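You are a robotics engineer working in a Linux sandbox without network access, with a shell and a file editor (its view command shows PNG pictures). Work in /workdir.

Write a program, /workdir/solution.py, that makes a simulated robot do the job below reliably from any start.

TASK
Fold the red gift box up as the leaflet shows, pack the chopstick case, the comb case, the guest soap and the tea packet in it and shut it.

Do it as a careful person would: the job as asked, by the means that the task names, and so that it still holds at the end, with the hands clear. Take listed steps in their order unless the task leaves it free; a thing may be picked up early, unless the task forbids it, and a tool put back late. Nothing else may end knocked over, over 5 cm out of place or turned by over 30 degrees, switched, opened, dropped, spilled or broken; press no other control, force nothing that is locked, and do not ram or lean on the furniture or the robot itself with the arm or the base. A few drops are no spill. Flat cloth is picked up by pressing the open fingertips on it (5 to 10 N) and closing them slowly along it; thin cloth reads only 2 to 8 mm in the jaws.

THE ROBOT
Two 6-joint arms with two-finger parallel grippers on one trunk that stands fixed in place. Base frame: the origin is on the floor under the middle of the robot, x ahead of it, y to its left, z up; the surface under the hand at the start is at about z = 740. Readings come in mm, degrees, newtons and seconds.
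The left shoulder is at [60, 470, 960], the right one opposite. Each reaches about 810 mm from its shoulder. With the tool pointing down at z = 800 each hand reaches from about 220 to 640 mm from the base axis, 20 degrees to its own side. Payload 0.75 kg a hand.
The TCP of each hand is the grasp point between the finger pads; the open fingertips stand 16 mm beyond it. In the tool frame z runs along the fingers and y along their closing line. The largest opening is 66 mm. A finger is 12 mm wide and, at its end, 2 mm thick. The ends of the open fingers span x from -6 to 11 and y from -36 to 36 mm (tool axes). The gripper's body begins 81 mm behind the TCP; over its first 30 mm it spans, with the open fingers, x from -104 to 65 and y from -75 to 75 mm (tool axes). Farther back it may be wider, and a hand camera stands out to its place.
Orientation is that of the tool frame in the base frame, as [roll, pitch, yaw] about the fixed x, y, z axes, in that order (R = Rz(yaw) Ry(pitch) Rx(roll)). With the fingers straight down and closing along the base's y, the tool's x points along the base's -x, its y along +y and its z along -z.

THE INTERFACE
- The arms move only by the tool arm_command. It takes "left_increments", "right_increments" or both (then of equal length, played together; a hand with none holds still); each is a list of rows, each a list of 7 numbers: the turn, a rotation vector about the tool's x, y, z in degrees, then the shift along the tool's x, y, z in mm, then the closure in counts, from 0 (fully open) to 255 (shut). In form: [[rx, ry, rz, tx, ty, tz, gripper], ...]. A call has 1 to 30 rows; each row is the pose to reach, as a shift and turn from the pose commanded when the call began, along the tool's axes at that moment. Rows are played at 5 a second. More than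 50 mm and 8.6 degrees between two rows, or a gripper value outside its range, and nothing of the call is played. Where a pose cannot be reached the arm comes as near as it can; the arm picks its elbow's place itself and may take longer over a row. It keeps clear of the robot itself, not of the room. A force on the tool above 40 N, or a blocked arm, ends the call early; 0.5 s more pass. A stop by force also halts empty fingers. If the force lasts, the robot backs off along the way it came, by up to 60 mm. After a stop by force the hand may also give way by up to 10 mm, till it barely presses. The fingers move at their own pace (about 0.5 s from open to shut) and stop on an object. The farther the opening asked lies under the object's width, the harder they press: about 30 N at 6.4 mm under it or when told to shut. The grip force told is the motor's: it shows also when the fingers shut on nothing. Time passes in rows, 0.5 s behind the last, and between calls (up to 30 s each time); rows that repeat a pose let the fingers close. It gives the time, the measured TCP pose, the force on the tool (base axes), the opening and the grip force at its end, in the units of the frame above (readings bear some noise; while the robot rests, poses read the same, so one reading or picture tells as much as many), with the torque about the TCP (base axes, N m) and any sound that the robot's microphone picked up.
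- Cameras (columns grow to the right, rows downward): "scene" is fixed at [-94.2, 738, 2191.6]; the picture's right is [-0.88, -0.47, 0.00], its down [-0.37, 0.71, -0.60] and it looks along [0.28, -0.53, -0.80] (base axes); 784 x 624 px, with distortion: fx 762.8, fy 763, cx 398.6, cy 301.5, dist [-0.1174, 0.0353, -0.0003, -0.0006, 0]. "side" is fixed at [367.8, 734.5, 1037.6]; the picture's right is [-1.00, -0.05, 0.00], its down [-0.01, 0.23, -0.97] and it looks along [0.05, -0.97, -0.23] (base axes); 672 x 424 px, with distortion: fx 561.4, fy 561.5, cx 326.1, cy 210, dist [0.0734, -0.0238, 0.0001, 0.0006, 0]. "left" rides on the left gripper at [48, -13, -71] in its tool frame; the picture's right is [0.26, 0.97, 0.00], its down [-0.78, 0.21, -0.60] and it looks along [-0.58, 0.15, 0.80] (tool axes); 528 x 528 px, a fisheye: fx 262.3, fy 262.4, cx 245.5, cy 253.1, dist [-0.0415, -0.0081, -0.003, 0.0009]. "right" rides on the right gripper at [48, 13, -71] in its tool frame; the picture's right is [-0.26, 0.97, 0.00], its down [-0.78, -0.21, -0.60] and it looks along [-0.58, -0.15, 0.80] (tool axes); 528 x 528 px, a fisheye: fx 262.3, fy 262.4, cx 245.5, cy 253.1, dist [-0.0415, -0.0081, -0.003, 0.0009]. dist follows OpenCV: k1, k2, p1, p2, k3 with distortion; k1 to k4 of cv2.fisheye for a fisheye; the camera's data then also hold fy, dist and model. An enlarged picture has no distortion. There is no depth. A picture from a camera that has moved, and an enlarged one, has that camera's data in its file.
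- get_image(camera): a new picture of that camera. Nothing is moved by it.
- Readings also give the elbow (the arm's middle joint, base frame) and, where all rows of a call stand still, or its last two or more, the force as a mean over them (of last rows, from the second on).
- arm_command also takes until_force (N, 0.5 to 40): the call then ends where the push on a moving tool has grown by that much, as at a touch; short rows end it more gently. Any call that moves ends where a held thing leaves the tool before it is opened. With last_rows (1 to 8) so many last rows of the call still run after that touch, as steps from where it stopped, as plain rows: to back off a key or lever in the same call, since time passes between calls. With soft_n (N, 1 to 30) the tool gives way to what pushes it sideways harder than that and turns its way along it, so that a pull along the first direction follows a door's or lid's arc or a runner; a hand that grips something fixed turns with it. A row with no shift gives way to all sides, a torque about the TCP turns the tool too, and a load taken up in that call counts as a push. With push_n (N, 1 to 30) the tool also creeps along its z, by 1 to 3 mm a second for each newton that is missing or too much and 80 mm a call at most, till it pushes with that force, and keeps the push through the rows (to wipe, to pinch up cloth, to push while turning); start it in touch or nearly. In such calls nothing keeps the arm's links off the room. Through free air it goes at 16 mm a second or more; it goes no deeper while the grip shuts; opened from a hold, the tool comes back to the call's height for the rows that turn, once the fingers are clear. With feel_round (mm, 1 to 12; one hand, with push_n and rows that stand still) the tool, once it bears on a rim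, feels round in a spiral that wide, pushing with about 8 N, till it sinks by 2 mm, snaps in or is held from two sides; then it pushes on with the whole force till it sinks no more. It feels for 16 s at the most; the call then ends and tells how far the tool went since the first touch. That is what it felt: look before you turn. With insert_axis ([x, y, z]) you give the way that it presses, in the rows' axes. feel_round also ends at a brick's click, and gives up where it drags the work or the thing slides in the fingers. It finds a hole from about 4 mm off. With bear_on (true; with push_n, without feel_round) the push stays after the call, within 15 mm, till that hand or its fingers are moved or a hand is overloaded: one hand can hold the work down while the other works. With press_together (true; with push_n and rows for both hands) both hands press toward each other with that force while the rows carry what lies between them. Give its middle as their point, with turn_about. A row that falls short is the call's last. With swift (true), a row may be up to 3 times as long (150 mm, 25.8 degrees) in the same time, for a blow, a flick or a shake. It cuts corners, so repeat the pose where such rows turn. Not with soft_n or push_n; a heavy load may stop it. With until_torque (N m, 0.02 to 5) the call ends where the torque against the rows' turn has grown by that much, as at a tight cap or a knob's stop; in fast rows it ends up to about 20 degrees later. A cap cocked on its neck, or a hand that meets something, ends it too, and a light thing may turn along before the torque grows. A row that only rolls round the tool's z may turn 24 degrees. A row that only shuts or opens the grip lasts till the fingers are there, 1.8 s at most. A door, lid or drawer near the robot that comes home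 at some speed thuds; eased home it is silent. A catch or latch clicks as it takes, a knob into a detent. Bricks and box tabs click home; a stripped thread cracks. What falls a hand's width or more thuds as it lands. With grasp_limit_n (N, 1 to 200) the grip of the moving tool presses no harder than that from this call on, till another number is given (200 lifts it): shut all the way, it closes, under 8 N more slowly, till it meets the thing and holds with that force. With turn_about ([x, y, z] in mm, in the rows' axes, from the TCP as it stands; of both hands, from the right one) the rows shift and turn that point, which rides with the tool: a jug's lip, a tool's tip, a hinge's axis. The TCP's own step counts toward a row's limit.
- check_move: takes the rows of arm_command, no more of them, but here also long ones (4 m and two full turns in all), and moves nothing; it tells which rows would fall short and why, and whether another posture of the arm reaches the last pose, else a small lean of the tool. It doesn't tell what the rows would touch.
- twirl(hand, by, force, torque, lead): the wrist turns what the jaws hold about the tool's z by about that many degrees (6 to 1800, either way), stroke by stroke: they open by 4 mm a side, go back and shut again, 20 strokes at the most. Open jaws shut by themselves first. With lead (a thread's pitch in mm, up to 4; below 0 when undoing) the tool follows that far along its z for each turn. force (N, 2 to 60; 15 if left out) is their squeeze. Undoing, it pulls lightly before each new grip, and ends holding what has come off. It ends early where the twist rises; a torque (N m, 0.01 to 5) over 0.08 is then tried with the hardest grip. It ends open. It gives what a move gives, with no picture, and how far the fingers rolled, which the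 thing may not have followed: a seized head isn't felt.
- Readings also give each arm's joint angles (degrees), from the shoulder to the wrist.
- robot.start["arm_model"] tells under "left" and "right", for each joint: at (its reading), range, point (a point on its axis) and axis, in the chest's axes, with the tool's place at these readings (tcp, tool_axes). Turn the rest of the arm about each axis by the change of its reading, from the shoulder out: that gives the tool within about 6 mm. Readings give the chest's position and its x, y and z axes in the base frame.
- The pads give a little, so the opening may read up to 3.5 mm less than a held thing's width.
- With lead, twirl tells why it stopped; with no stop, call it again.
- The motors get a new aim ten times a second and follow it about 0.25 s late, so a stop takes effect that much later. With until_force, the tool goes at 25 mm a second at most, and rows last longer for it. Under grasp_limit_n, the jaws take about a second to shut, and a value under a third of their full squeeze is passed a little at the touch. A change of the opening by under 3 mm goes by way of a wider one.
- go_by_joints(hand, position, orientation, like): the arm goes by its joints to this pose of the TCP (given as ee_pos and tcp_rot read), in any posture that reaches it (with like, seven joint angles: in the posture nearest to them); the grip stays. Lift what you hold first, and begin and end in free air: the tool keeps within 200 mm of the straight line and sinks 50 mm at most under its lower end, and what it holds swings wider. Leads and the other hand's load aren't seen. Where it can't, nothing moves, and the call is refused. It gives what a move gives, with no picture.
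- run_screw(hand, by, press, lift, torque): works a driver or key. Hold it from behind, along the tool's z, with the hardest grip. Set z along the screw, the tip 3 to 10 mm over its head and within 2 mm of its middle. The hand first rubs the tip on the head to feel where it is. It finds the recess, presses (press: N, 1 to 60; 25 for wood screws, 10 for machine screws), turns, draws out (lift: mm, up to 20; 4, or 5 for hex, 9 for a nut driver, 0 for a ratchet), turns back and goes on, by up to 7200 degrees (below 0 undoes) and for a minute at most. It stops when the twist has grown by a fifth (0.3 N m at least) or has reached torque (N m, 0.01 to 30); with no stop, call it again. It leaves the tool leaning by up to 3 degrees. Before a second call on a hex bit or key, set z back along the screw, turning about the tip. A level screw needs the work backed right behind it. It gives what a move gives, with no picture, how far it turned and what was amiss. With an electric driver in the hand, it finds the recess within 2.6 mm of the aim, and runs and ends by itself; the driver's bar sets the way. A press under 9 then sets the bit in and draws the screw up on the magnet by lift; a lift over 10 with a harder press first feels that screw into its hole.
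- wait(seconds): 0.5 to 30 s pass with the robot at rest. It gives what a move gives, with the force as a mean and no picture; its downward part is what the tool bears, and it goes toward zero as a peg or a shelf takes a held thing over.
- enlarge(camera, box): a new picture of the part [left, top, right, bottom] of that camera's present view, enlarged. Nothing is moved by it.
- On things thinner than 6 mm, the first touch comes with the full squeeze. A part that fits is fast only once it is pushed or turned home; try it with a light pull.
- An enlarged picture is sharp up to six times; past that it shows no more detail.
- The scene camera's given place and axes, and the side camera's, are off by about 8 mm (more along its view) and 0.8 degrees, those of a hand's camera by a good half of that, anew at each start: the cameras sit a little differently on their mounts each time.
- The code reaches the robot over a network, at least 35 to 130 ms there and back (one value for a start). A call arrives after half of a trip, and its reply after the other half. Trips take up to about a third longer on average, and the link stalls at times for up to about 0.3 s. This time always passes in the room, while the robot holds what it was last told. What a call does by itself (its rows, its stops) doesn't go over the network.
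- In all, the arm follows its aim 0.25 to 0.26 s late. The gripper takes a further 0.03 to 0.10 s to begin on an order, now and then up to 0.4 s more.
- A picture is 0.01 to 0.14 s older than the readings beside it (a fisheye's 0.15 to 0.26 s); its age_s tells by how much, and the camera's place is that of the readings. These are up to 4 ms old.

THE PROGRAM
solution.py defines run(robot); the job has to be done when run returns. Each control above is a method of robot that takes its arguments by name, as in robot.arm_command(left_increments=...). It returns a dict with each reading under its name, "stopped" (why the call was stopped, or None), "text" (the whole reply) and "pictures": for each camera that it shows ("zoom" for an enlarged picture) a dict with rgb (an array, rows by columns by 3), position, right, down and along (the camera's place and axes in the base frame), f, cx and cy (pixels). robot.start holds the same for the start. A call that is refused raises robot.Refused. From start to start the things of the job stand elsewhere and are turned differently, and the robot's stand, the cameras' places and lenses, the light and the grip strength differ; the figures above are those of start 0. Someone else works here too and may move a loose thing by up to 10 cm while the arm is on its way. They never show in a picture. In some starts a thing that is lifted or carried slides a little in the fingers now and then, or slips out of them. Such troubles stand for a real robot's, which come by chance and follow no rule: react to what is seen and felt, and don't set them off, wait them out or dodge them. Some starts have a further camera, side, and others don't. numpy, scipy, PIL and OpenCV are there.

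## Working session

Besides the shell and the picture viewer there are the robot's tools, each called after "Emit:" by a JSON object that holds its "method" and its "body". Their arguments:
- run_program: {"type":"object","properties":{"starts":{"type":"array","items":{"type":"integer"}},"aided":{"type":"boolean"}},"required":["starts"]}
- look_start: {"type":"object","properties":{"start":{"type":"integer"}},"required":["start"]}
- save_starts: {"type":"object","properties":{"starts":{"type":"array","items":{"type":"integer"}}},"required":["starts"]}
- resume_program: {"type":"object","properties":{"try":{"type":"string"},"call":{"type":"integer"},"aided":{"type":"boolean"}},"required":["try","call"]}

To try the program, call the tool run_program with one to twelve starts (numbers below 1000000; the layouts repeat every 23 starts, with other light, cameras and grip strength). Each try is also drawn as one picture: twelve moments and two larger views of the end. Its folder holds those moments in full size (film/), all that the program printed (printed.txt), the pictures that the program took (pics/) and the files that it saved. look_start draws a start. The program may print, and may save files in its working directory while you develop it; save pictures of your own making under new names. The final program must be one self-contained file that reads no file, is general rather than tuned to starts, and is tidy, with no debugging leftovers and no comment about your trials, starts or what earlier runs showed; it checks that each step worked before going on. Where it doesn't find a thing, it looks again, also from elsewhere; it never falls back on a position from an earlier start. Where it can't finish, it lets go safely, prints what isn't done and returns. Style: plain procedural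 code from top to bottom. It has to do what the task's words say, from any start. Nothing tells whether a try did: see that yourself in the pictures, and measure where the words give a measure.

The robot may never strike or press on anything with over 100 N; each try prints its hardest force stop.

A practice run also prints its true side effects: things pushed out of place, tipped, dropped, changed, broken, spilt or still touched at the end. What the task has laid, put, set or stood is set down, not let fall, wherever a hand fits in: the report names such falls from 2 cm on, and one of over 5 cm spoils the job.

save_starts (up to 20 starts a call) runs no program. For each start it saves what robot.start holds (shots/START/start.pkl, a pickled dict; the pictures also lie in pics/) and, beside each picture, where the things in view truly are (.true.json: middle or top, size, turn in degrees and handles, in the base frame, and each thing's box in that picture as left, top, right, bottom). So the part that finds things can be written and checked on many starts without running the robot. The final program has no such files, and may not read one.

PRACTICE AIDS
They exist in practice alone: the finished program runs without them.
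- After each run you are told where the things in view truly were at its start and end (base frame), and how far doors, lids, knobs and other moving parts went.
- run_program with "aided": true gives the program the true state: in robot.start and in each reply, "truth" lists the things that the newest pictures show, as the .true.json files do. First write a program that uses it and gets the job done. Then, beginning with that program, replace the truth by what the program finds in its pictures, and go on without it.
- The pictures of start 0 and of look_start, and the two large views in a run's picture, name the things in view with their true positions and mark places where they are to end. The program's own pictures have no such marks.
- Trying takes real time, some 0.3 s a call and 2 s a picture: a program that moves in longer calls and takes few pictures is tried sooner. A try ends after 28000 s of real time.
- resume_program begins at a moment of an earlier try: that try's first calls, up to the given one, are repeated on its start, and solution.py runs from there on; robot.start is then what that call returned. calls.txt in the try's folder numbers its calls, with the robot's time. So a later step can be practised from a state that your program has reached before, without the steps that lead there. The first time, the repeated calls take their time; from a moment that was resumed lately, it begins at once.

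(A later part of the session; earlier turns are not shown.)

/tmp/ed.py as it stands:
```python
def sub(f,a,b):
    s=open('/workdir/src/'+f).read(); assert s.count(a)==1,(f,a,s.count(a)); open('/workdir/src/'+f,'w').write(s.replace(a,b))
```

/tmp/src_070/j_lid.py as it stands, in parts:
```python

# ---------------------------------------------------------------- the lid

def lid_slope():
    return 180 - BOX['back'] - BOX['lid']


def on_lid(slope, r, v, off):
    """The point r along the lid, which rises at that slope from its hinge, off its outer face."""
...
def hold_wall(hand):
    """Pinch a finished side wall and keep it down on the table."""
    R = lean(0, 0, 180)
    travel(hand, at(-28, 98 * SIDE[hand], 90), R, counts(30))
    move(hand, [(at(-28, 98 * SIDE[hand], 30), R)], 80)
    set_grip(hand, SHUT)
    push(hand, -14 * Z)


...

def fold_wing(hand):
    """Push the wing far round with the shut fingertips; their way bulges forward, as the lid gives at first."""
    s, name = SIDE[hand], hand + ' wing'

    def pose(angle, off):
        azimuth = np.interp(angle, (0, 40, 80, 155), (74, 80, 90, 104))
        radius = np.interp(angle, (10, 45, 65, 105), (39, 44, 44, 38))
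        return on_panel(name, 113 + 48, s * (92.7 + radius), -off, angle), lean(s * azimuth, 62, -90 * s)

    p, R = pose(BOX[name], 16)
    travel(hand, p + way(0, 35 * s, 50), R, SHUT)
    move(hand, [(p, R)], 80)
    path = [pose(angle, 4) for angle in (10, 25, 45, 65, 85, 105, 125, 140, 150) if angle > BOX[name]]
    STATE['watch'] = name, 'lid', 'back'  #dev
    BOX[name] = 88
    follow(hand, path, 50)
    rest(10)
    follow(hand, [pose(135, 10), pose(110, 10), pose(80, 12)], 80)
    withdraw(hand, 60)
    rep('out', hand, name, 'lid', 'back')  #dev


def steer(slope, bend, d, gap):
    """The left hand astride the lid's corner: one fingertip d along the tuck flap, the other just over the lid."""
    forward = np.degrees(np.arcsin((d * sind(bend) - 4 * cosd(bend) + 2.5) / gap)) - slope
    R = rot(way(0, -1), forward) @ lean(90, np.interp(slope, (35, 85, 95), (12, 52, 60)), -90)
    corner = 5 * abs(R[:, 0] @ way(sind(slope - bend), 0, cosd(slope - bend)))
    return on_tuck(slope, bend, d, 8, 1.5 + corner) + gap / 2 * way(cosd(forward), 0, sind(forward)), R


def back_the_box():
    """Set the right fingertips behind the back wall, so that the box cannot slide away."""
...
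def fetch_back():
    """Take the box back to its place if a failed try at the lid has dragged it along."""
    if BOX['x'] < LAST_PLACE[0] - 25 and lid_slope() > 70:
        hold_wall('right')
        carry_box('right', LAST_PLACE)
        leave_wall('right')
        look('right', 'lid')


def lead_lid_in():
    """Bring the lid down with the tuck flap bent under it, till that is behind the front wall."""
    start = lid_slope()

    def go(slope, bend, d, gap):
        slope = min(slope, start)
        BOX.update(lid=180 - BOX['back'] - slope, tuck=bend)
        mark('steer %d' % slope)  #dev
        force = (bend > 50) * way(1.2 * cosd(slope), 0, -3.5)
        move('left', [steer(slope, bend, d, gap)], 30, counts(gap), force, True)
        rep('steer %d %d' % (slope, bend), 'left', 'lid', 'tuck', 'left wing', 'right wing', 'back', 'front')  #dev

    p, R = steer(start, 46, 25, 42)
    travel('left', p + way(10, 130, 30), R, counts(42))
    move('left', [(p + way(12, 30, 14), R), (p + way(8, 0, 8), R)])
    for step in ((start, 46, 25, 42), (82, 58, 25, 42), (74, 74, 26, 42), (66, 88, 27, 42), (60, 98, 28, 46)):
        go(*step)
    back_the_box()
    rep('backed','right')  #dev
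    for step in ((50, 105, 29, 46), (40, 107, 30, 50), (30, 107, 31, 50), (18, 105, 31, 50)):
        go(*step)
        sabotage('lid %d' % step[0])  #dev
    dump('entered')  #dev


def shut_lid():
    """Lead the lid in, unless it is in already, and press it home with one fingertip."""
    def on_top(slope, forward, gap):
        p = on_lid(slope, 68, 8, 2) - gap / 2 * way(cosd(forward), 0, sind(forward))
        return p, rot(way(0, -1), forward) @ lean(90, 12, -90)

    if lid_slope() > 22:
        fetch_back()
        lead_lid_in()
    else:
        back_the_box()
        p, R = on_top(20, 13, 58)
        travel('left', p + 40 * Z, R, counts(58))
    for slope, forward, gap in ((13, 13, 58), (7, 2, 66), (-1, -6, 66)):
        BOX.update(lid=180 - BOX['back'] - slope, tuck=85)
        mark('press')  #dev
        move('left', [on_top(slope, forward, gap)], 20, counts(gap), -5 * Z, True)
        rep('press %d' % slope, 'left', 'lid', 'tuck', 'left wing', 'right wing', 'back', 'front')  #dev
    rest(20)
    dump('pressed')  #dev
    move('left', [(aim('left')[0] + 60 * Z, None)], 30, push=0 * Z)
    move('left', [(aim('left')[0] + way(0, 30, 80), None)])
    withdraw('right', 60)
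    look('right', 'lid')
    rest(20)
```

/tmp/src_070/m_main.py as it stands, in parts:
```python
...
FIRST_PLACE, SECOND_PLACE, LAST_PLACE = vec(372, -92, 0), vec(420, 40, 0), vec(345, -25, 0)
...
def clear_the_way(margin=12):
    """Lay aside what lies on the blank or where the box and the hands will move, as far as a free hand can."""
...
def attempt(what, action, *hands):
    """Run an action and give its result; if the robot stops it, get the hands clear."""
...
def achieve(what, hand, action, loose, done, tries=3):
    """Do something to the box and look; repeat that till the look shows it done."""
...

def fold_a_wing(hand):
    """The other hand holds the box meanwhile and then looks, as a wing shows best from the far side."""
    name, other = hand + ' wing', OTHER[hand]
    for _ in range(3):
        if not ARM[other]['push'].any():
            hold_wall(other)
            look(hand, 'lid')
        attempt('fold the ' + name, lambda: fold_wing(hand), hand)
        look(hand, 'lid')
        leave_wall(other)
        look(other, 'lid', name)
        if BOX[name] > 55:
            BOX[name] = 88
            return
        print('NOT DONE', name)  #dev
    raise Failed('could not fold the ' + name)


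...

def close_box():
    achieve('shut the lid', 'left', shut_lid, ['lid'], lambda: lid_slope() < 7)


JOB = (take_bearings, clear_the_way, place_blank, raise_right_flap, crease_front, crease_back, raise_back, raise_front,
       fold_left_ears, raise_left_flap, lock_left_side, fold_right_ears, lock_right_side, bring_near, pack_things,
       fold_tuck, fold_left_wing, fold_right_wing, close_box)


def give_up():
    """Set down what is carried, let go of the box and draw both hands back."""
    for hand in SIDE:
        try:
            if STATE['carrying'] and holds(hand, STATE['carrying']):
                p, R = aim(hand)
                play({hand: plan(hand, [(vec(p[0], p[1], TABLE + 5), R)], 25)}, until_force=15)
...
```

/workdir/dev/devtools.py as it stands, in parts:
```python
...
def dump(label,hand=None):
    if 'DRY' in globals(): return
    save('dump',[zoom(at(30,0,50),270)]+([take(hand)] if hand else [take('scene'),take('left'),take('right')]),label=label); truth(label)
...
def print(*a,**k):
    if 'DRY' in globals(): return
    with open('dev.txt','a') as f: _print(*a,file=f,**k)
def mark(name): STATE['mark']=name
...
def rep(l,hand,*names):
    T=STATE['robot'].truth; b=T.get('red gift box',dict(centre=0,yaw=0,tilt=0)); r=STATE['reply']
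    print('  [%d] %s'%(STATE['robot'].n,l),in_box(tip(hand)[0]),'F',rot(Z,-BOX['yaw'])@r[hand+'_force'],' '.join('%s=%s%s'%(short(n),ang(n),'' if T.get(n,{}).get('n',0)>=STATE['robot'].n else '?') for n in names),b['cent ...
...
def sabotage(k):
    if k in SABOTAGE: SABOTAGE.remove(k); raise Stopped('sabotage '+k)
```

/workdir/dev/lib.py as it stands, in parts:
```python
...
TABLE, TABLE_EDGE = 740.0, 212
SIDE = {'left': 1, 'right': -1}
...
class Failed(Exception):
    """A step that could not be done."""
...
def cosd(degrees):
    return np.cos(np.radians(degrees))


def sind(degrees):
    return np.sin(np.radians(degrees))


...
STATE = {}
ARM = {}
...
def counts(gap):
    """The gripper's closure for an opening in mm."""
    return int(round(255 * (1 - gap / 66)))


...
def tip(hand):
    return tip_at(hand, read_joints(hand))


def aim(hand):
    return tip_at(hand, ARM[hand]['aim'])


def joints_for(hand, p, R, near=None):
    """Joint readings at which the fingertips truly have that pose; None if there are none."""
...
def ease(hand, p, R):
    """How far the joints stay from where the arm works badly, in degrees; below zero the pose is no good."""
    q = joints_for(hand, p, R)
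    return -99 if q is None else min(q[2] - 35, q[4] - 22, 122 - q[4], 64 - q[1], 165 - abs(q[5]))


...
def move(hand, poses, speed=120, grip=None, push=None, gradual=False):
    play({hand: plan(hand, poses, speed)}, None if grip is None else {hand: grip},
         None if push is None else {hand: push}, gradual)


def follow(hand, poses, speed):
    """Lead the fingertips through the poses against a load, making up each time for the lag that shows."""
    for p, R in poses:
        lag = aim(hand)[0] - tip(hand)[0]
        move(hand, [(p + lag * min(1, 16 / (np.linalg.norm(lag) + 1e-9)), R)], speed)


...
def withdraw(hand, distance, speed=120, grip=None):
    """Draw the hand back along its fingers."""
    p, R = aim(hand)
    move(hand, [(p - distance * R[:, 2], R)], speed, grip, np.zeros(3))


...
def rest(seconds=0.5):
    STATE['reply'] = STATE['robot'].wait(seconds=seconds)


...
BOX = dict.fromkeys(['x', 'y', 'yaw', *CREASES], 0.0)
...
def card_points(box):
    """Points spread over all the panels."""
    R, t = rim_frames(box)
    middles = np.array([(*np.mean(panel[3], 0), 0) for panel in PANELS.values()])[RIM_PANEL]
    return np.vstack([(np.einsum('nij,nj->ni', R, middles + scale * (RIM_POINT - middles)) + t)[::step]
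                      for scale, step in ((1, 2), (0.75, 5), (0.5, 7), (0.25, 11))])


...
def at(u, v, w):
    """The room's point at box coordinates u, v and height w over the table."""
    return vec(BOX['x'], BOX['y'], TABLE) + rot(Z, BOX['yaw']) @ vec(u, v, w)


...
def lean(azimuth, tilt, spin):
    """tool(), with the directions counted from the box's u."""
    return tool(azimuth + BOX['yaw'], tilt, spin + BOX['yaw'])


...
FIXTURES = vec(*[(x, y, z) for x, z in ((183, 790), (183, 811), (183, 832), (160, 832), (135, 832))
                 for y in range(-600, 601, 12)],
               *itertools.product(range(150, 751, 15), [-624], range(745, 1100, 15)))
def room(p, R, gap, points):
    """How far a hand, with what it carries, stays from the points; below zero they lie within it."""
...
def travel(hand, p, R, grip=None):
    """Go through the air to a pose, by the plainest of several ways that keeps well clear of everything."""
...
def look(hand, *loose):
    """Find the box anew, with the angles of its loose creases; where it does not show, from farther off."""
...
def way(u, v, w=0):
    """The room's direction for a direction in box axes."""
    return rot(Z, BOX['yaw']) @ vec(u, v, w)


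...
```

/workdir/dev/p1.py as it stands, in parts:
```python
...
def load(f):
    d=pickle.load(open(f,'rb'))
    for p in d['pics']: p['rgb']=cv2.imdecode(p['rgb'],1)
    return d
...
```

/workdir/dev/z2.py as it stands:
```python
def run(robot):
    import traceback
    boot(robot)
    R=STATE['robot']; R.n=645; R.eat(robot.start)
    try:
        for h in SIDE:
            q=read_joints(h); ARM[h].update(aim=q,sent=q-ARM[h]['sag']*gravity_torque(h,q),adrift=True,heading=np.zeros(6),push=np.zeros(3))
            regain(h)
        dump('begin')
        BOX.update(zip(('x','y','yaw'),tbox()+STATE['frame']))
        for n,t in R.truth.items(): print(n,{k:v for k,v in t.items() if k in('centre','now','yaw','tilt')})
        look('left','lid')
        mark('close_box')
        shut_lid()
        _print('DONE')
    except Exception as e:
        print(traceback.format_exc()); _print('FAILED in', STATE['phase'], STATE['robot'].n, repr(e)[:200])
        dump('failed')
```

```bash
cd /workdir && cat > /tmp/e1.py <<'EOF'
exec(open('/tmp/ed.py').read())
sub('j_lid.py','''def fold_wing(hand):
    """Push the wing far round with the shut fingertips; their way bulges forward, as the lid gives at first."""''','''def fold_wing(hand, far):
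    """Push the wing that far round with the shut fingertips; their way bulges forward, as the lid gives at first."""''')
sub('j_lid.py','''(10, 25, 45, 65, 85, 105, 125, 140, 150) if''','''(10, 25, 45, 65, 85, 105, 125, 140, 152, far) if''')
sub('j_lid.py','''    BOX[name] = 88
    follow(hand, path, 50)
    rest(10)
    follow(hand, [pose(135, 10), pose(110, 10), pose(80, 12)], 80)''','''    BOX[name] = WING_SET
    follow(hand, path, 50)
    rest(10)
    follow(hand, [pose(140, 10), pose(112, 10), pose(84, 12)], 80)''')
sub('j_lid.py','''# ---------------------------------------------------------------- the lid

''','''# ---------------------------------------------------------------- the lid

# the angle to which a folded wing springs back
WING_SET = 93


''')
sub('j_lid.py','''    if BOX['x'] < LAST_PLACE[0] - 25 and lid_slope() > 70:
''','''    if BOX['x'] < LAST_PLACE[0] - 25:
''')
s=open('/workdir/src/j_lid.py').read()
a=s.index('def lead_lid_in():'); b=s.index('def shut_lid():')
s=s[:a]+'''def lead_lid_in():
    """Bring the lid down with the tuck flap bent under it, till that is behind the front wall; False if it sticks."""
    start = lid_slope()
    steps = ((start, 46, 25, 42), (82, 58, 25, 42), (74, 74, 26, 42), (66, 88, 27, 42), (60, 98, 28, 46),
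             (50, 105, 29, 46), (40, 107, 30, 50), (30, 107, 31, 50), (18, 105, 31, 50))

    def go(slope, bend, d, gap):
        slope = min(slope, start)
        BOX.update(lid=180 - BOX['back'] - slope, tuck=bend)
        mark('steer %d' % slope)  #dev
        force = (bend > 50) * way(1.2 * cosd(slope), 0, -3.5)
        move('left', [steer(slope, bend, d, gap)], 30, counts(gap), force, True)
        rep('steer %d %d' % (slope, bend), 'left', 'lid', 'tuck', 'left wing', 'right wing', 'back', 'front')  #dev
        return (tip('left')[0] - aim('left')[0]) @ way(sind(slope), 0, cosd(slope))

    def back_out(stuck):
        sprung = 50 + 0.55 * stuck
        withdraw('right', 60)
        move('right', [(aim('right')[0] + way(20, -90, 20), None)])
        for step in (*[step for step in steps[:0:-1] if stuck < step[0] < sprung - 5], (sprung, 50, 25, 46)):
            go(*step)
        move('left', [(aim('left')[0] + way(0, 30, 20), None), (aim('left')[0] + way(0, 130, 40), None)], 80)
        rep('backed out', 'left', 'lid', 'tuck', 'left wing', 'right wing', 'back', 'front')  #dev

    p, R = steer(*steps[0])
    travel('left', p + way(10, 130, 30), R, counts(42))
    move('left', [(p + way(12, 30, 14), R), (p + way(8, 0, 8), R)])
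    for step in steps[:5]:
        go(*step)
    back_the_box()
    rep('backed','right')  #dev
    for step in steps[5:]:
        if go(*step) > 6:
            back_out(step[0])
            return False
        sabotage('lid %d' % step[0])  #dev
    dump('entered')  #dev
    return True


'''+s[b:]
open('/workdir/src/j_lid.py','w').write(s)
sub('j_lid.py','''    if lid_slope() > 22:
        fetch_back()
        lead_lid_in()
    else:
        back_the_box()
        p, R = on_top(20, 13, 58)
        travel('left', p + 40 * Z, R, counts(58))
''','''    if lid_slope() <= 22:
        back_the_box()
        p, R = on_top(20, 13, 58)
        travel('left', p + 40 * Z, R, counts(58))
    elif not lead_lid_in():
        print('the lid sticks on its way down')
        return
''')
sub('m_main.py','def fold_a_wing(hand):','def fold_a_wing(hand, far=162):')
sub('m_main.py','lambda: fold_wing(hand), hand)','lambda: fold_wing(hand, far), hand)')
sub('m_main.py','            BOX[name] = 88\n','            BOX[name] = WING_SET\n')
sub('m_main.py','''def close_box():
    achieve('shut the lid', 'left', shut_lid, ['lid'], lambda: lid_slope() < 7)
''','''def close_box():
    """A lid that springs wide open again has had a wing land on a side wall, so the wings are folded farther."""
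    for tried in range(4):
        if tried and lid_slope() > 70:
            fetch_back()
            for hand in SIDE:
                fold_a_wing(hand, 168)
        clear_the_way(2)
        attempt('shut the lid', shut_lid, *SIDE)
        look('left', 'lid')
        if lid_slope() < 7:
            return
        print('NOT DONE lid')  #dev
    raise Failed('could not shut the lid')
''')
EOF
python3 /tmp/e1.py && sed -i 's/        shut_lid()/        close_box()/' dev/z2.py && python3 build.py dev/y2.py && time python3 dry.py 3 | tail -5; python3 build.py dev/z2.py /workdir/runs/071_start148/cp_close_box.pkl
```

```text
steer 50 
steer 40 
steer 30 
steer 18 
press 
real	0m21.056s
user	0m21.078s
sys	0m0.125s
```

Emit:
{"method": "resume_program", "body": {"try": "070_start148", "call": 645, "aided": true}}

```text
start 148: the program ran to its end; ended at 1243 s after 73 calls; force stops 1, the hardest at 40 N; side effects: gift box left side is still touched; picture: runs/073_start148/film.png
truly, at the start (base frame, mm): red gift box middle [369.0, -84.0, 741.0], turned -68.0 degrees; chopstick case middle [326.0, 253.0, 748.0], turned 1.0 degrees; red gift box inside top [372.0, -83.0, 742.0], turned -68.0 degrees; comb case middle [400.0, -446.0, 748.0], turned -134.0 degrees; guest soap middle [592.0, 150.0, 749.0], turned 95.0 degrees; tea packet middle [592.0, -260.0, 749.0], turned 35.0 degrees; red gift box right front ear middle [339.0, -230.0, 741.0], turned to -0.0 degrees (shut 90.0, open 0.0); red gift box right outer wall middle [418.0, -204.0, 741.0], turned to 0.0 degrees (shut 90.0, open 0.0); red gift box right wall top middle [430.0, -233.0, 741.0], turned to 0.0 degrees (shut 90.0, open 0.0); red gift box right inner wall middle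 [441.0, -261.0, 741.0], turned to 0.0 degrees (shut 90.0, open 0.0); red gift box front wall middle [291.0, -116.0, 741.0], turned to 0.0 degrees (shut 90.0, open 0.0); red gift box right back ear middle [492.0, -167.0, 741.0], turned to 0.0 degrees (shut 90.0, open 0.0); red gift box left outer wall middle [319.0, 35.0, 741.0], turned to 0.0 degrees (shut 90.0, open 0.0); red gift box left wall top middle [308.0, 64.0, 741.0], turned to 0.0 degrees (shut 90.0, open 0.0); red gift box left back ear middle [398.0, 61.0, 741.0], turned to 0.0 degrees (shut 90.0, open 0.0); red gift box left inner wall middle [296.0, 92.0, 741.0], turned to 0.0 degrees (shut 90.0, open 0.0)
truly, at the end (base frame, mm): red gift box middle [351.0, -53.0, 758.0], turned -90.0 degrees; chopstick case middle [341.0, -38.0, 784.0], turned 90.0 degrees; red gift box inside top [355.0, -53.0, 759.0], turned -90.0 degrees; comb case middle [352.0, -45.0, 766.0], turned -1.0 degrees; guest soap middle [350.0, 10.0, 757.0], turned -180.0 degrees; tea packet middle [349.0, -93.0, 775.0], turned -1.0 degrees; red gift box left wall top middle [350.0, 54.0, 797.0], turned to 96.0 degrees (shut 90.0, open 0.0); red gift box left front ear middle [317.0, 49.0, 770.0], turned to 89.5 degrees (shut 90.0, open 0.0); red gift box left outer wall middle [351.0, 52.0, 769.0], turned to 89.5 degrees (shut 90.0, open 0.0); red gift box left inner wall middle [351.0, 47.0, 770.0], turned to 83.6 degrees (shut 90.0, open 0.0); red gift box left lid wing middle [378.0, 57.0, 848.0], turned to 89.9 degrees (shut 90.0, open 0.0); red gift box left back ear middle [384.0, 49.0, 769.0], turned to 89.5 degrees (shut 90.0, open 0.0); red gift box front wall middle [292.0, -48.0, 786.0], turned to 85.4 degrees (shut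 90.0, open 0.0); red gift box lid middle [399.0, -34.0, 867.0], turned to 16.0 degrees (shut 90.0, open 0.0); red gift box back wall middle [409.0, -48.0, 786.0], turned to 86.0 degrees (shut 90.0, open 0.0); red gift box tuck flap middle [362.0, -24.0, 924.0], turned to 67.8 degrees (shut 90.0, open 0.0)
truly, parts that move: red gift box right front ear turns from 90 (shut) to 0 (open) degrees: -0 at the start, -0 to 89.5 on the way, 89.5 at the end; red gift box right outer wall turns from 90 (shut) to 0 (open) degrees: 0 at the start, 0 to 89.9 on the way, 89.5 at the end; red gift box right wall top turns from 90 (shut) to 0 (open) degrees: 0 at the start, 0 to 93.7 on the way, 93.7 at the end; red gift box right inner wall turns from 90 (shut) to 0 (open) degrees: 0 at the start, 0 to 87.2 on the way, 86.8 at the end; red gift box front wall turns from 90 (shut) to 0 (open) degrees: 0 at the start, 0 to 85.4 on the way, 85.4 at the end; red gift box right back ear turns from 90 (shut) to 0 (open) degrees: 0 at the start, 0 to 89.5 on the way, 89.5 at the end; red gift box left outer wall turns from 90 (shut) to 0 (open) degrees: 0 at the start, 0 to 90.5 on the way, 89.5 at the end; red gift box left wall top turns from 90 (shut) to 0 (open) degrees: 0 at the start, 0 to 96.9 on the way, 96 at the end
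FAILED in fold_right_wing 714 Stopped('stopped in row 3 (left hand): the force on the tool passed its limit at 40 N (the readings are from after the stop); the commanded pose is now the measured one')
```

```bash
cd /workdir && cp dev/clean_070.py solution.py; grep -vE "^(red|chop|inside|comb|guest|tea|right|left|front|yuan|two|nine|four|seven|numeral|one|knurled|offer|back|lid|board|tuck|gift)" runs/073_start148/dev.txt | cut -c1-230
```

```text
  MOVED 645 guest soap [347.0, 28.0, 751.0] 180.0 -> [350.0, 32.0, 751.0] 179.0
[651 1130s] begin | ([353.0, -27.0, 741.0], -1.0, 0) back=85? front=85? Lbackear=90 Lfrontear=90? Linner=89 Louter=90 Ltop=92 Lwing=82 Rbackear=90? Rfrontear=90? Rinner=90? Router=90? Rtop=93 Rwing=90 tuck=49?
[655 1132s] look left n612/795 [350.7 -30.5  -1.3] err [ 1.3 -2.7  0.5] lid 1/? Louter 82/90
  [658] steer 93 46 [ 63.9   9.9 166.5] F [15.2 -8.7 -5.9] lid=2.8 tuck=49.1 Lwing=82.4 Rwing=89.6 back=85.3 front=85.4? [352.0, -27.0, 741.0] -1.0 0 gap 41.6
  [659] steer 82 58 [ 41.1  10.5 160.5] F [ 15.5 -10.5  -2.5] lid=13.8 tuck=66.2 Lwing=82.4 Rwing=89.6 back=85.3 front=85.4? [352.0, -27.0, 741.0] -1.0 0 gap 41.8
  [660] steer 74 74 [ 23.5   9.8 152.9] F [ 12.6 -11.   -0.5] lid=22.5 tuck=77.4 Lwing=82.4 Rwing=89.6 back=85.4 front=85.4? [352.0, -27.0, 741.0] -1.0 0 gap 41.9
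  [661] steer 66 88 [  9.5   8.5 141.4] F [10.7 -9.8  0. ] lid=31.8 tuck=87.8 Lwing=82.4 Rwing=89.6 back=85.4 front=85.4 [352.0, -27.0, 741.0] -1.0 0 gap 41.9
  [662] steer 60 98 [  8.3   9.5 131.2] F [-6.2  5.1  4.6] lid=32.9 tuck=101.3 Lwing=82.3 Rwing=89.6 back=85.4 front=85.4 [352.0, -27.0, 741.0] -1.0 0 gap 46.5
  [665] backed [68.  -7.4 35.1] F [-8.7 -7.1  4.3]  [352.0, -27.0, 741.0] -1.0 0 gap 40.2
  [666] steer 50 105 [  3.7  10.5 122.5] F [ 10.6 -10.6   3.5] lid=33.3 tuck=113.5 Lwing=80.8 Rwing=89.6 back=85.7 front=85.4? [350.0, -26.0, 741.0] 0.0 0 gap 46.2
  BOXMOVED 669 steer 60 [350.0, -26.0, 741.0] 0.0 -> [345.0, -27.0, 741.0] -1.0 0
  MOVED 669 chopstick case [337.0, -25.0, 768.0] 90.0 -> [333.0, -26.0, 768.0] 90.0
  MOVED 669 comb case [349.0, -23.0, 750.0] -1.0 -> [345.0, -25.0, 750.0] -1.0
  MOVED 669 guest soap [347.0, 33.0, 751.0] 180.0 -> [343.0, 31.0, 751.0] 179.0
  MOVED 669 tea packet [345.0, -77.0, 751.0] -1.0 -> [341.0, -79.0, 751.0] -2.0
  [669] steer 60 98 [  6.3   9.4 127.2] F [-8.1  8.1  0.7] lid=29.2 tuck=113.7 Lwing=80.8 Rwing=89.6 back=86.0 front=85.4 [345.0, -27.0, 741.0] -1.0 0 gap 46.4
  BOXMOVED 670 steer 66 [345.0, -27.0, 741.0] -1.0 -> [334.0, -27.0, 741.0] 0.0 0
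  MOVED 670 chopstick case [333.0, -26.0, 768.0] 90.0 -> [324.0, -26.0, 768.0] 90.0
  MOVED 670 comb case [345.0, -25.0, 750.0] -1.0 -> [335.0, -24.0, 750.0] 0.0
  MOVED 670 guest soap [343.0, 31.0, 751.0] 179.0 -> [333.0, 32.0, 751.0] 180.0
  MOVED 670 tea packet [341.0, -79.0, 751.0] -2.0 -> [332.0, -78.0, 751.0] -1.0
  [670] steer 66 88 [  9.4   9.3 138.2] F [ 9.5 -8.7 -1.5] lid=17.9 tuck=116.0 Lwing=80.8 Rwing=89.6 back=86.1 front=85.4? [334.0, -27.0, 741.0] 0.0 0 gap 42.2
  [671] steer 77 50 [ 31.6   9.  161.5] F [-13.    8.7   1.4] lid=12.6 tuck=67.6 Lwing=80.8 Rwing=89.5 back=86.1 front=85.4? [335.0, -28.0, 741.0] 0.0 0 gap 46.3
  [672] backed out [ 31.9 138.3 199.7] F [11.7 -4.7 -4.1] lid=12.6 tuck=67.6 Lwing=80.8 Rwing=89.5 back=86.1 front=85.4? [335.0, -28.0, 741.0] 0.0 0 gap 46.3
the lid sticks on its way down
[676 1168s] look left n570/690 [334.1 -31.4  -0.4] err [ 2.7 -2.6  0.5] lid 13/13 Lwing 88/81
NOT DONE lid
  BOXMOVED 679 steer 77 [335.0, -28.0, 741.0] 0.0 -> [340.0, -27.0, 741.0] 2.0 0
  MOVED 679 chopstick case [325.0, -27.0, 768.0] 90.0 -> [331.0, -26.0, 768.0] 93.0
  MOVED 679 comb case [336.0, -25.0, 750.0] 0.0 -> [342.0, -24.0, 750.0] 2.0
  MOVED 679 tea packet [333.0, -79.0, 751.0] -1.0 -> [341.0, -79.0, 751.0] 1.0
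[685 1185s] look left n481/605 [341.2 -28.6   1.8] err [ 3.8 -2.8  0.7] lid 23/22 tuck 50/100 Lfrontear 82/90
  [688] follow [10.1 86.3 91.5] F [-5.7  5.1  2.7] Lwing=106.3 lid=21.6? back=86.1? [342.0, -25.0, 741.0] 2.0 0 gap 0.1
  [689] follow [14.6 75.5 90.9] F [-3.4  5.   3. ] Lwing=123.9 lid=21.6? back=86.1? [342.0, -25.0, 741.0] 2.0 0 gap 0.1
  [690] follow [19.  64.7 97.6] F [-0.6  2.  -4.3] Lwing=141.1 lid=21.6 back=86.1? [342.0, -25.0, 741.0] 2.0 0 gap 0.1
  [691] follow [24.4 60.6 94.5] F [-5.2  6.2  2.6] Lwing=149.1 lid=21.6 back=86.1? [342.0, -25.0, 741.0] 2.0 0 gap 0.1
  [692] follow [33.  56.5 98.7] F [-5.4  6.2  2.1] Lwing=150.4 lid=11.8 back=86.1? [343.0, -26.0, 741.0] 1.0 0 gap 0.1
  [694] follow [16.1 70.2 95.1] F [ 5.2 -6.4 -5.4] Lwing=122.9 lid=11.8? back=86.1? [343.0, -26.0, 741.0] 1.0 0 gap 0.1
  [695] follow [ 8.1 88.1 92. ] F [ 2.6 -3.6 -2. ] Lwing=95.3 lid=11.8? back=86.1? [343.0, -26.0, 741.0] 1.0 0 gap 0.1
  [696] follow [  8.1 109.5  88.8] F [ 1.3 -1.3  1.6] Lwing=90.2 lid=11.8? back=86.1? [343.0, -26.0, 741.0] 1.0 0 gap 0.1
  [697] out [  8.2 161.4 118.8] F [ 5.4 -3.  -5.4] Lwing=90.2 lid=11.8? back=86.1? [344.0, -26.0, 741.0] 1.0 0 gap 0.1
[701 1216s] look left n565/702 [343.3 -28.9   0.7] err [ 3.  -2.2  0.5] lid 13/13 Lfrontear 82/90
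[709 1230s] look right n588/714 [343.4 -29.    0.6] err [ 3.1 -2.2  0.5] lid 12/? Lwing 100/90
  BOXMOVED 710 steer 77 [344.0, -26.0, 741.0] 1.0 -> [344.0, -38.0, 741.0] 1.0 0
  MOVED 710 chopstick case [334.0, -24.0, 768.0] 91.0 -> [335.0, -36.0, 768.0] 91.0
  MOVED 710 comb case [345.0, -22.0, 750.0] 0.0 -> [346.0, -35.0, 750.0] 0.0
  MOVED 710 guest soap [342.0, 34.0, 751.0] -179.0 -> [343.0, 22.0, 751.0] -179.0
  MOVED 710 tea packet [343.0, -76.0, 751.0] 0.0 -> [344.0, -89.0, 751.0] -1.0
  BOXMOVED 711 steer 77 [344.0, -38.0, 741.0] 1.0 -> [345.0, -46.0, 741.0] 0.0 0
  MOVED 711 chopstick case [335.0, -36.0, 768.0] 91.0 -> [335.0, -44.0, 768.0] 91.0
  MOVED 711 comb case [346.0, -35.0, 750.0] 0.0 -> [347.0, -42.0, 750.0] 0.0
  MOVED 711 guest soap [343.0, 22.0, 751.0] -179.0 -> [344.0, 14.0, 751.0] -180.0
  MOVED 711 tea packet [344.0, -89.0, 751.0] -1.0 -> [344.0, -96.0, 751.0] -1.0
  BOXMOVED 712 steer 77 [345.0, -46.0, 741.0] 0.0 -> [350.0, -54.0, 741.0] 0.0 0
  MOVED 712 chopstick case [335.0, -44.0, 768.0] 91.0 -> [340.0, -51.0, 768.0] 90.0
  MOVED 712 comb case [347.0, -42.0, 750.0] 0.0 -> [352.0, -50.0, 750.0] 0.0
  MOVED 712 guest soap [344.0, 14.0, 751.0] -180.0 -> [349.0, 7.0, 751.0] -180.0
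  MOVED 712 tea packet [344.0, -96.0, 751.0] -1.0 -> [349.0, -104.0, 751.0] -1.0
  BOXMOVED 713 steer 77 [350.0, -54.0, 741.0] 0.0 -> [350.0, -52.0, 758.0] 0.0 10
  MOVED 713 chopstick case [340.0, -51.0, 768.0] 90.0 -> [340.0, -37.0, 783.0] 90.0
  MOVED 713 comb case [352.0, -50.0, 750.0] 0.0 -> [352.0, -44.0, 766.0] -1.0
  MOVED 713 guest soap [349.0, 7.0, 751.0] -180.0 -> [349.0, 10.0, 757.0] -180.0
  MOVED 713 tea packet [349.0, -104.0, 751.0] -1.0 -> [349.0, -92.0, 775.0] -1.0
  BOXMOVED 714 steer 77 [350.0, -52.0, 758.0] 0.0 -> [351.0, -52.0, 760.0] 0.0 11
STOPPED 714 stopped in row 3 (left hand): the force on the tool passed its limit at 40 N (the readings are from after the stop); the commanded pose is now the measured one
Traceback (most recent call last):
  File "solution.py", line 2186, in run
    close_box()
    ~~~~~~~~~^^
  File "solution.py", line 2026, in close_box
    fold_a_wing(hand, 168)
    ~~~~~~~~~~~^^^^^^^^^^^
  File "solution.py", line 1999, in fold_a_wing
    hold_wall(other)
    ~~~~~~~~~^^^^^^^
  File "solution.py", line 1663, in hold_wall
    push(hand, -14 * Z)
    ~~~~^^^^^^^^^^^^^^^
  File "solution.py", line 346, in push
    play({hand: [ARM[hand]['aim']] * 3}, None, {hand: force})
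    ~~~~^^^^^^^^^^^^^^^^^^^^^^^^^^^^^^^^^^^^^^^^^^^^^^^^^^^^^
  File "solution.py", line 258, in play
    send(commands, **options)
    ~~~~^^^^^^^^^^^^^^^^^^^^^
  File "solution.py", line 277, in send
    go_on(commands, first, reply['stopped'])
    ~~~~~^^^^^^^^^^^^^^^^^^^^^^^^^^^^^^^^^^^
  File "solution.py", line 291, in go_on
    raise Stopped(reason)
<run_path>.Stopped: stopped in row 3 (left hand): the force on the tool passed its limit at 40 N (the readings are from after the stop); the commanded pose is now the measured one

  BOXMOVED 715 steer 77 [351.0, -52.0, 760.0] 0.0 -> [351.0, -53.0, 759.0] 0.0 11
  BOXMOVED 716 steer 77 [351.0, -53.0, 759.0] 0.0 -> [351.0, -53.0, 759.0] 0.0 10
  BOXMOVED 717 steer 77 [351.0, -53.0, 759.0] 0.0 -> [351.0, -53.0, 758.0] 0.0 10
  BOXMOVED 718 steer 77 [351.0, -53.0, 758.0] 0.0 -> [351.0, -53.0, 758.0] 0.0 10
[718 1242s] failed | ([351.0, -53.0, 758.0], 0.0, 10) back=86 front=85 Lbackear=90 Lfrontear=90 Linner=84 Louter=90 Ltop=96 Lwing=90 lid=16 Rbackear=90? Rfrontear=90? Rinner=87? Router=90? Rtop=94? Rwing=90? tuck=68
```

View /workdir/runs/073_start148/film.png

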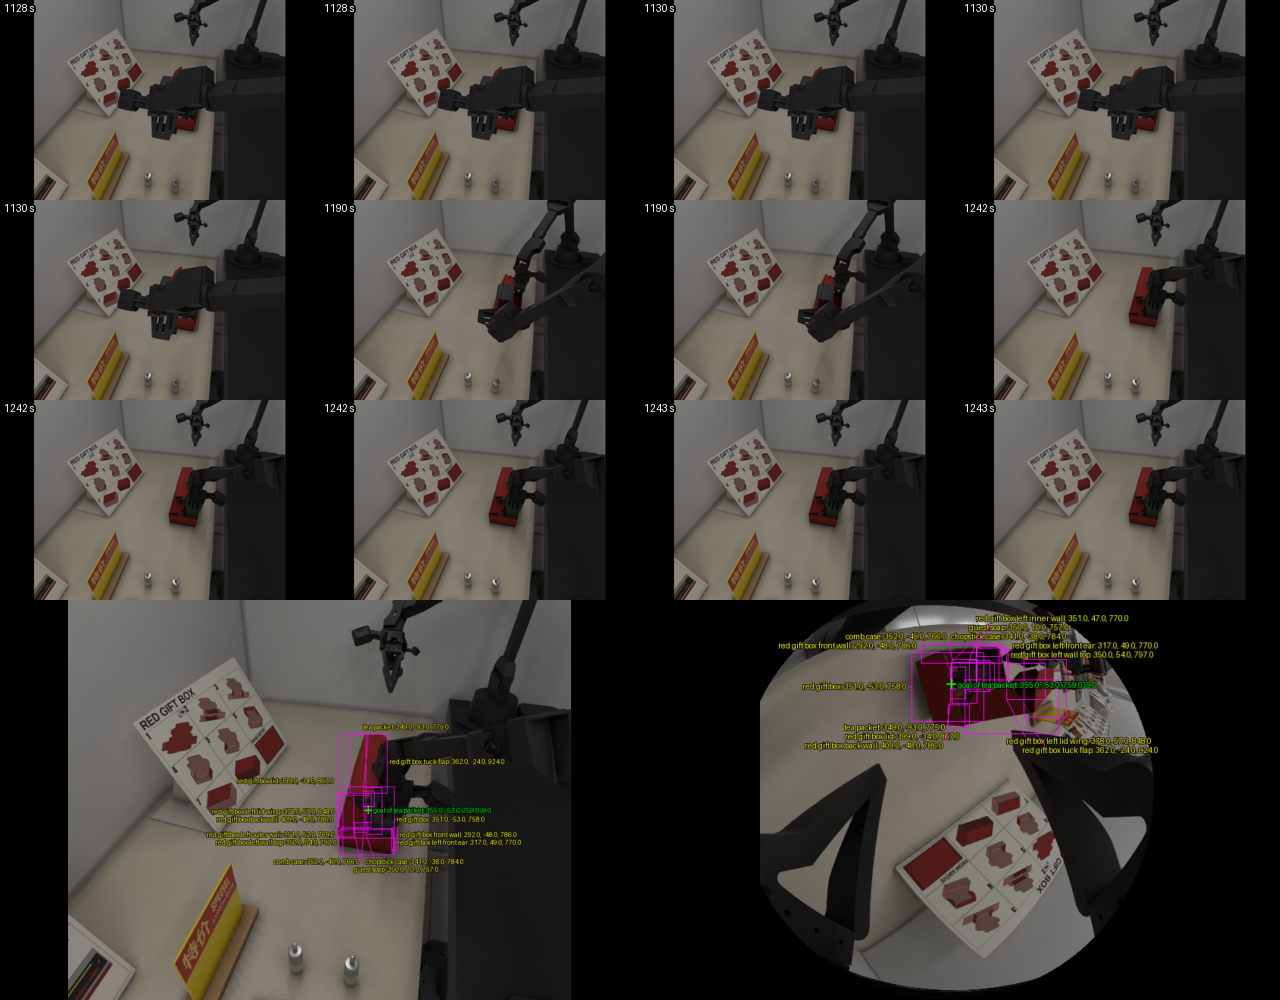

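```bash
cd /workdir && cat > /tmp/h.py <<'EOF'
import sys,pickle
sys.path.insert(0,'dev')
import numpy as np
import lib
from lib import *
np.set_printoptions(precision=1,suppress=True,linewidth=200)
cp=pickle.load(open('runs/071_start148/cp_close_box.pkl','rb'))
for h in SIDE: ARM[h]=cp['ARM'][h]
BOX.update(cp['BOX']); STATE.update(cp['STATE'])
for x in (345,320,300):
  for lid,tuck in ((0,52),(13,68),(24,68)):
    BOX.update(x=x,y=-28,lid=lid,tuck=tuck)
    pts=card_points(BOX); pts=pts[pts[:,2]>TABLE+66]
    for hand in SIDE:
        out=[]
        for az,tilt,u in ((0,0,-28),(180,10,-34),(180,18,-34),(180,25,-34),(150*SIDE[hand],20,-34)):
            R=lean(az,tilt,180)
            p=at(u,98*SIDE[hand],30)
            out.append('%3.0f/%3.0f/%3.0f'%(min(room(p-k*R[:,2],R,30,pts) for k in (0,30,60)),room(p,R,30,FIXTURES),min(ease(hand,p,R),ease(hand,p-60*R[:,2],R))))
        print(x,lid,tuck,hand[0],out)
for x in (345,330,360):
  for sl in (95,98,101,104):
    BOX.update(x=x)
    p,R=steer(sl,46,25,42); print(x,sl,[joints_for('left',p+o,R) is not None for o in (0*Z,way(10,130,30),way(12,30,14))], ease('left',p,R))
EOF
python3 /tmp/h.py; grep -n "def carry_box" -A22 src/h_fold.py; grep -n "def tool" -A8 src/a_kin.py
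```

```text
345 0 52 l ['-11/ 40/ 26', '  5/ 32/ 26', ' 19/ 15/ 22', ' 32/ -1/ 20', ' 18/ 12/  7']
345 0 52 r ['-12/ 40/ 26', '  5/ 32/ 18', ' 19/ 14/ 14', ' 32/ -4/ 14', ' 18/ 13/  0']
345 13 68 l ['-12/ 40/ 26', '-10/ 32/ 26', '  3/ 15/ 22', ' 14/ -1/ 20', '  1/ 12/  7']
345 13 68 r ['-13/ 40/ 26', ' -8/ 32/ 18', '  2/ 14/ 14', ' 15/ -4/ 14', '  1/ 13/  0']
345 24 68 l ['-15/ 40/ 26', '-11/ 32/ 26', ' -6/ 15/ 22', '  3/ -1/ 20', ' -2/ 12/  7']
345 24 68 r ['-15/ 40/ 26', '-11/ 32/ 18', ' -6/ 14/ 14', '  3/ -4/ 14', ' -0/ 13/  0']
320 0 52 l ['-11/ 40/ 28', '  5/ 32/ 25', ' 19/ 15/ 21', ' 32/ -1/ 21', ' 18/ 13/  7']
320 0 52 r ['-12/ 40/ 24', '  5/ 32/ 17', ' 19/ 14/ 14', ' 32/ -4/ 14', ' 18/ 13/  0']
320 13 68 l ['-12/ 40/ 28', '-10/ 32/ 25', '  3/ 15/ 21', ' 14/ -1/ 21', '  1/ 13/  7']
320 13 68 r ['-13/ 40/ 24', ' -8/ 32/ 17', '  2/ 14/ 14', ' 15/ -4/ 14', '  1/ 13/  0']
320 24 68 l ['-15/ 40/ 28', '-11/ 32/ 25', ' -6/ 15/ 21', '  3/ -1/ 21', ' -2/ 13/  7']
320 24 68 r ['-15/ 40/ 24', '-11/ 32/ 17', ' -6/ 14/ 14', '  3/ -4/ 14', ' -0/ 13/  0']
300 0 52 l ['-11/ 40/ 29', '  5/ 32/ 24', ' 19/ 15/ 21', ' 32/  3/ 21', ' 18/ 11/  7']
300 0 52 r ['-12/ 40/ 23', '  5/ 32/ 17', ' 19/ 16/ 14', ' 32/  4/ 15', ' 18/ 13/  0']
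300 13 68 l ['-12/ 40/ 29', '-10/ 32/ 24', '  3/ 15/ 21', ' 14/  3/ 21', '  1/ 11/  7']
300 13 68 r ['-13/ 40/ 23', ' -8/ 32/ 17', '  2/ 16/ 14', ' 15/  4/ 15', '  1/ 13/  0']
300 24 68 l ['-15/ 40/ 29', '-11/ 32/ 24', ' -6/ 15/ 21', '  3/  3/ 21', ' -2/ 11/  7']
300 24 68 r ['-15/ 40/ 23', '-11/ 32/ 17', ' -6/ 16/ 14', '  3/  4/ 15', ' -0/ 13/  0']
345 95 [True, True, True] 8.136239562838831
345 98 [True, True, True] 6.05099339138814
345 101 [True, True, True] 3.8822122913191492
345 104 [True, True, True] 1.6214859302432885
330 95 [True, True, True] 10.712081610815325
330 98 [True, True, True] 8.767646465857254
330 101 [True, True, True] 6.762405639181296
330 104 [True, True, True] 4.694829964331284
360 95 [True, True, True] 5.238910112039534
360 98 [True, True, True] 2.946487326296051
360 101 [True, True, True] 0.5235720629360046
360 104 [True, True, True] -2.0592575951879866
269:def carry_box(hand, place):
270-    """Draw the box over the table by the side wall that the hand holds."""
271-    p, R = aim(hand)
272-    spot, Q = in_box(p), rot(Z, place[2] - BOX['yaw'])
273-    BOX.update(zip(BOX, place))
274-    move(hand, [(at(*spot), Q @ R)], 60)
275-    push(hand, -16 * Z)
67:def tool(azimuth, tilt, spin):
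68-    """Fingers down, spun about the vertical, then the wrist leaned by tilt toward the azimuth."""
69-    a = np.radians(azimuth)
70-    return rot((-np.sin(a), np.cos(a), 0), tilt) @ rot(Z, spin) @ np.diag([-1.0, 1, -1])
71-
72-
73-def drop(R):
74-    """How far the lowest corner of the shut fingertips lies under their middle."""
75-    return 5 * abs(R[2, 0]) + 1.5 * abs(R[2, 1])
```

```bash
cd /workdir && cat > /tmp/e2.py <<'EOF'
exec(open('/tmp/ed.py').read())
sub('j_lid.py','''# the angle to which a folded wing springs back
WING_SET = 93
''','''# the angle to which a wing springs back when it has been bent as far as it goes
WING_SET = 90
''')
sub('j_lid.py','''    """Pinch a finished side wall and keep it down on the table."""
    R = lean(0, 0, 180)
    travel(hand, at(-28, 98 * SIDE[hand], 90), R, counts(30))
    move(hand, [(at(-28, 98 * SIDE[hand], 30), R)], 80)
''','''    """Pinch a finished side wall and keep it down on the table, leaning away from a lid that hangs over."""
    tilt = np.interp(lid_slope(), (82, 90), (20, 0))
    p, R = at(-28 - 0.3 * tilt, 98 * SIDE[hand], 30), lean(180, tilt, 180)
    travel(hand, p + 60 * Z, R, counts(30))
    move(hand, [(p, R)], 80)
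''')
sub('j_lid.py','''        sprung = 50 + 0.55 * stuck
        withdraw('right', 60)
        move('right', [(aim('right')[0] + way(20, -90, 20), None)])
        for step in (*[step for step in steps[:0:-1] if stuck < step[0] < sprung - 5], (sprung, 50, 25, 46)):
            go(*step)
''','''        withdraw('right', 60)
        move('right', [(aim('right')[0] + way(20, -90, 20), None)])
        go(54 + 0.55 * stuck, 50, 25, 46)
''')
sub('j_lid.py','''def fold_wing(hand, far):
    """Push the wing that far round with''','''def fold_wing(hand):
    """Push the wing round to its stop with''')
sub('j_lid.py','(10, 25, 45, 65, 85, 105, 125, 140, 152, far)','(10, 25, 45, 65, 85, 105, 125, 140, 151, 160)')
sub('j_lid.py','[pose(140, 10), pose(112, 10), pose(84, 12)]','[pose(138, 10), pose(110, 10), pose(80, 12)]')
sub('m_main.py','def fold_a_wing(hand, far=162):','def fold_a_wing(hand):')
sub('m_main.py','lambda: fold_wing(hand, far), hand)','lambda: fold_wing(hand), hand)')
sub('m_main.py','fold_a_wing(hand, 168)','fold_a_wing(hand)')
sub('m_main.py','so the wings are folded farther.','so the wings are folded anew.')
EOF
python3 /tmp/e2.py && python3 build.py dev/z2.py /workdir/runs/071_start148/cp_close_box.pkl
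```

```text
(no output)
```

Emit:
{"method": "resume_program", "body": {"try": "070_start148", "call": 645, "aided": true}}

```text
start 148: the program ran to its end; ended at 1499 s after 221 calls; force stops 0; side effects: none; picture: runs/074_start148/film.png
truly, at the start (base frame, mm): red gift box middle [369.0, -84.0, 741.0], turned -68.0 degrees; chopstick case middle [326.0, 253.0, 748.0], turned 1.0 degrees; red gift box inside top [372.0, -83.0, 742.0], turned -68.0 degrees; comb case middle [400.0, -446.0, 748.0], turned -134.0 degrees; guest soap middle [592.0, 150.0, 749.0], turned 95.0 degrees; tea packet middle [592.0, -260.0, 749.0], turned 35.0 degrees; red gift box right front ear middle [339.0, -230.0, 741.0], turned to -0.0 degrees (shut 90.0, open 0.0); red gift box right outer wall middle [418.0, -204.0, 741.0], turned to 0.0 degrees (shut 90.0, open 0.0); red gift box right wall top middle [430.0, -233.0, 741.0], turned to 0.0 degrees (shut 90.0, open 0.0); red gift box right inner wall middle [441.0, -261.0, 741.0], turned to 0.0 degrees (shut 90.0, open 0.0); red gift box front wall middle [291.0, -116.0, 741.0], turned to 0.0 degrees (shut 90.0, open 0.0); red gift box right back ear middle [492.0, -167.0, 741.0], turned to 0.0 degrees (shut 90.0, open 0.0); red gift box left outer wall middle [319.0, 35.0, 741.0], turned to 0.0 degrees (shut 90.0, open 0.0); red gift box left wall top middle [308.0, 64.0, 741.0], turned to 0.0 degrees (shut 90.0, open 0.0); red gift box left back ear middle [398.0, 61.0, 741.0], turned to 0.0 degrees (shut 90.0, open 0.0); red gift box left inner wall middle [296.0, 92.0, 741.0], turned to 0.0 degrees (shut 90.0, open 0.0)
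truly, at the end (base frame, mm): red gift box middle [329.0, -19.0, 741.0], turned -95.0 degrees; chopstick case middle [318.0, -20.0, 768.0], turned 86.0 degrees; red gift box inside top [333.0, -19.0, 742.0], turned -95.0 degrees; comb case middle [329.0, -18.0, 750.0], turned -7.0 degrees; guest soap middle [331.0, 37.0, 751.0], turned 175.0 degrees; tea packet middle [322.0, -73.0, 751.0], turned -6.0 degrees; red gift box right lid wing middle [350.0, -112.0, 849.0], turned to 94.8 degrees (shut 90.0, open 0.0); red gift box left lid wing middle [367.0, 69.0, 849.0], turned to 95.1 degrees (shut 90.0, open 0.0); knurled post middle [325.0, 345.0, 780.0], turned 90.0 degrees; knurled post middle [415.0, 345.0, 780.0], turned 90.0 degrees; red gift box right wall top middle [320.0, -117.0, 798.0], turned to 96.3 degrees (shut 90.0, open 0.0); red gift box left wall top middle [339.0, 80.0, 798.0], turned to 96.0 degrees (shut 90.0, open 0.0); red gift box right back ear middle [353.0, -120.0, 770.0], turned to 89.5 degrees (shut 90.0, open 0.0); red gift box right outer wall middle [320.0, -119.0, 770.0], turned to 89.7 degrees (shut 90.0, open 0.0); red gift box tuck flap middle [344.0, -20.0, 912.0], turned to 65.6 degrees (shut 90.0, open 0.0); red gift box right inner wall middle [320.0, -115.0, 769.0], turned to 84.1 degrees (shut 90.0, open 0.0)
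truly, parts that move: red gift box right front ear turns from 90 (shut) to 0 (open) degrees: -0 at the start, -0 to 89.6 on the way, 89.5 at the end; red gift box right outer wall turns from 90 (shut) to 0 (open) degrees: 0 at the start, 0 to 90 on the way, 89.7 at the end; red gift box right wall top turns from 90 (shut) to 0 (open) degrees: 0 at the start, 0 to 96.3 on the way, 96.3 at the end; red gift box right inner wall turns from 90 (shut) to 0 (open) degrees: 0 at the start, 0 to 87.1 on the way, 84.1 at the end; red gift box front wall turns from 90 (shut) to 0 (open) degrees: 0 at the start, 0 to 85.4 on the way, 85.1 at the end; red gift box right back ear turns from 90 (shut) to 0 (open) degrees: 0 at the start, 0 to 89.6 on the way, 89.5 at the end; red gift box left outer wall turns from 90 (shut) to 0 (open) degrees: 0 at the start, 0 to 89.8 on the way, 89.5 at the end; red gift box left wall top turns from 90 (shut) to 0 (open) degrees: 0 at the start, 0 to 96.9 on the way, 96 at the end
FAILED in fold_right_wing 862 Failed('could not fold the left wing')
```

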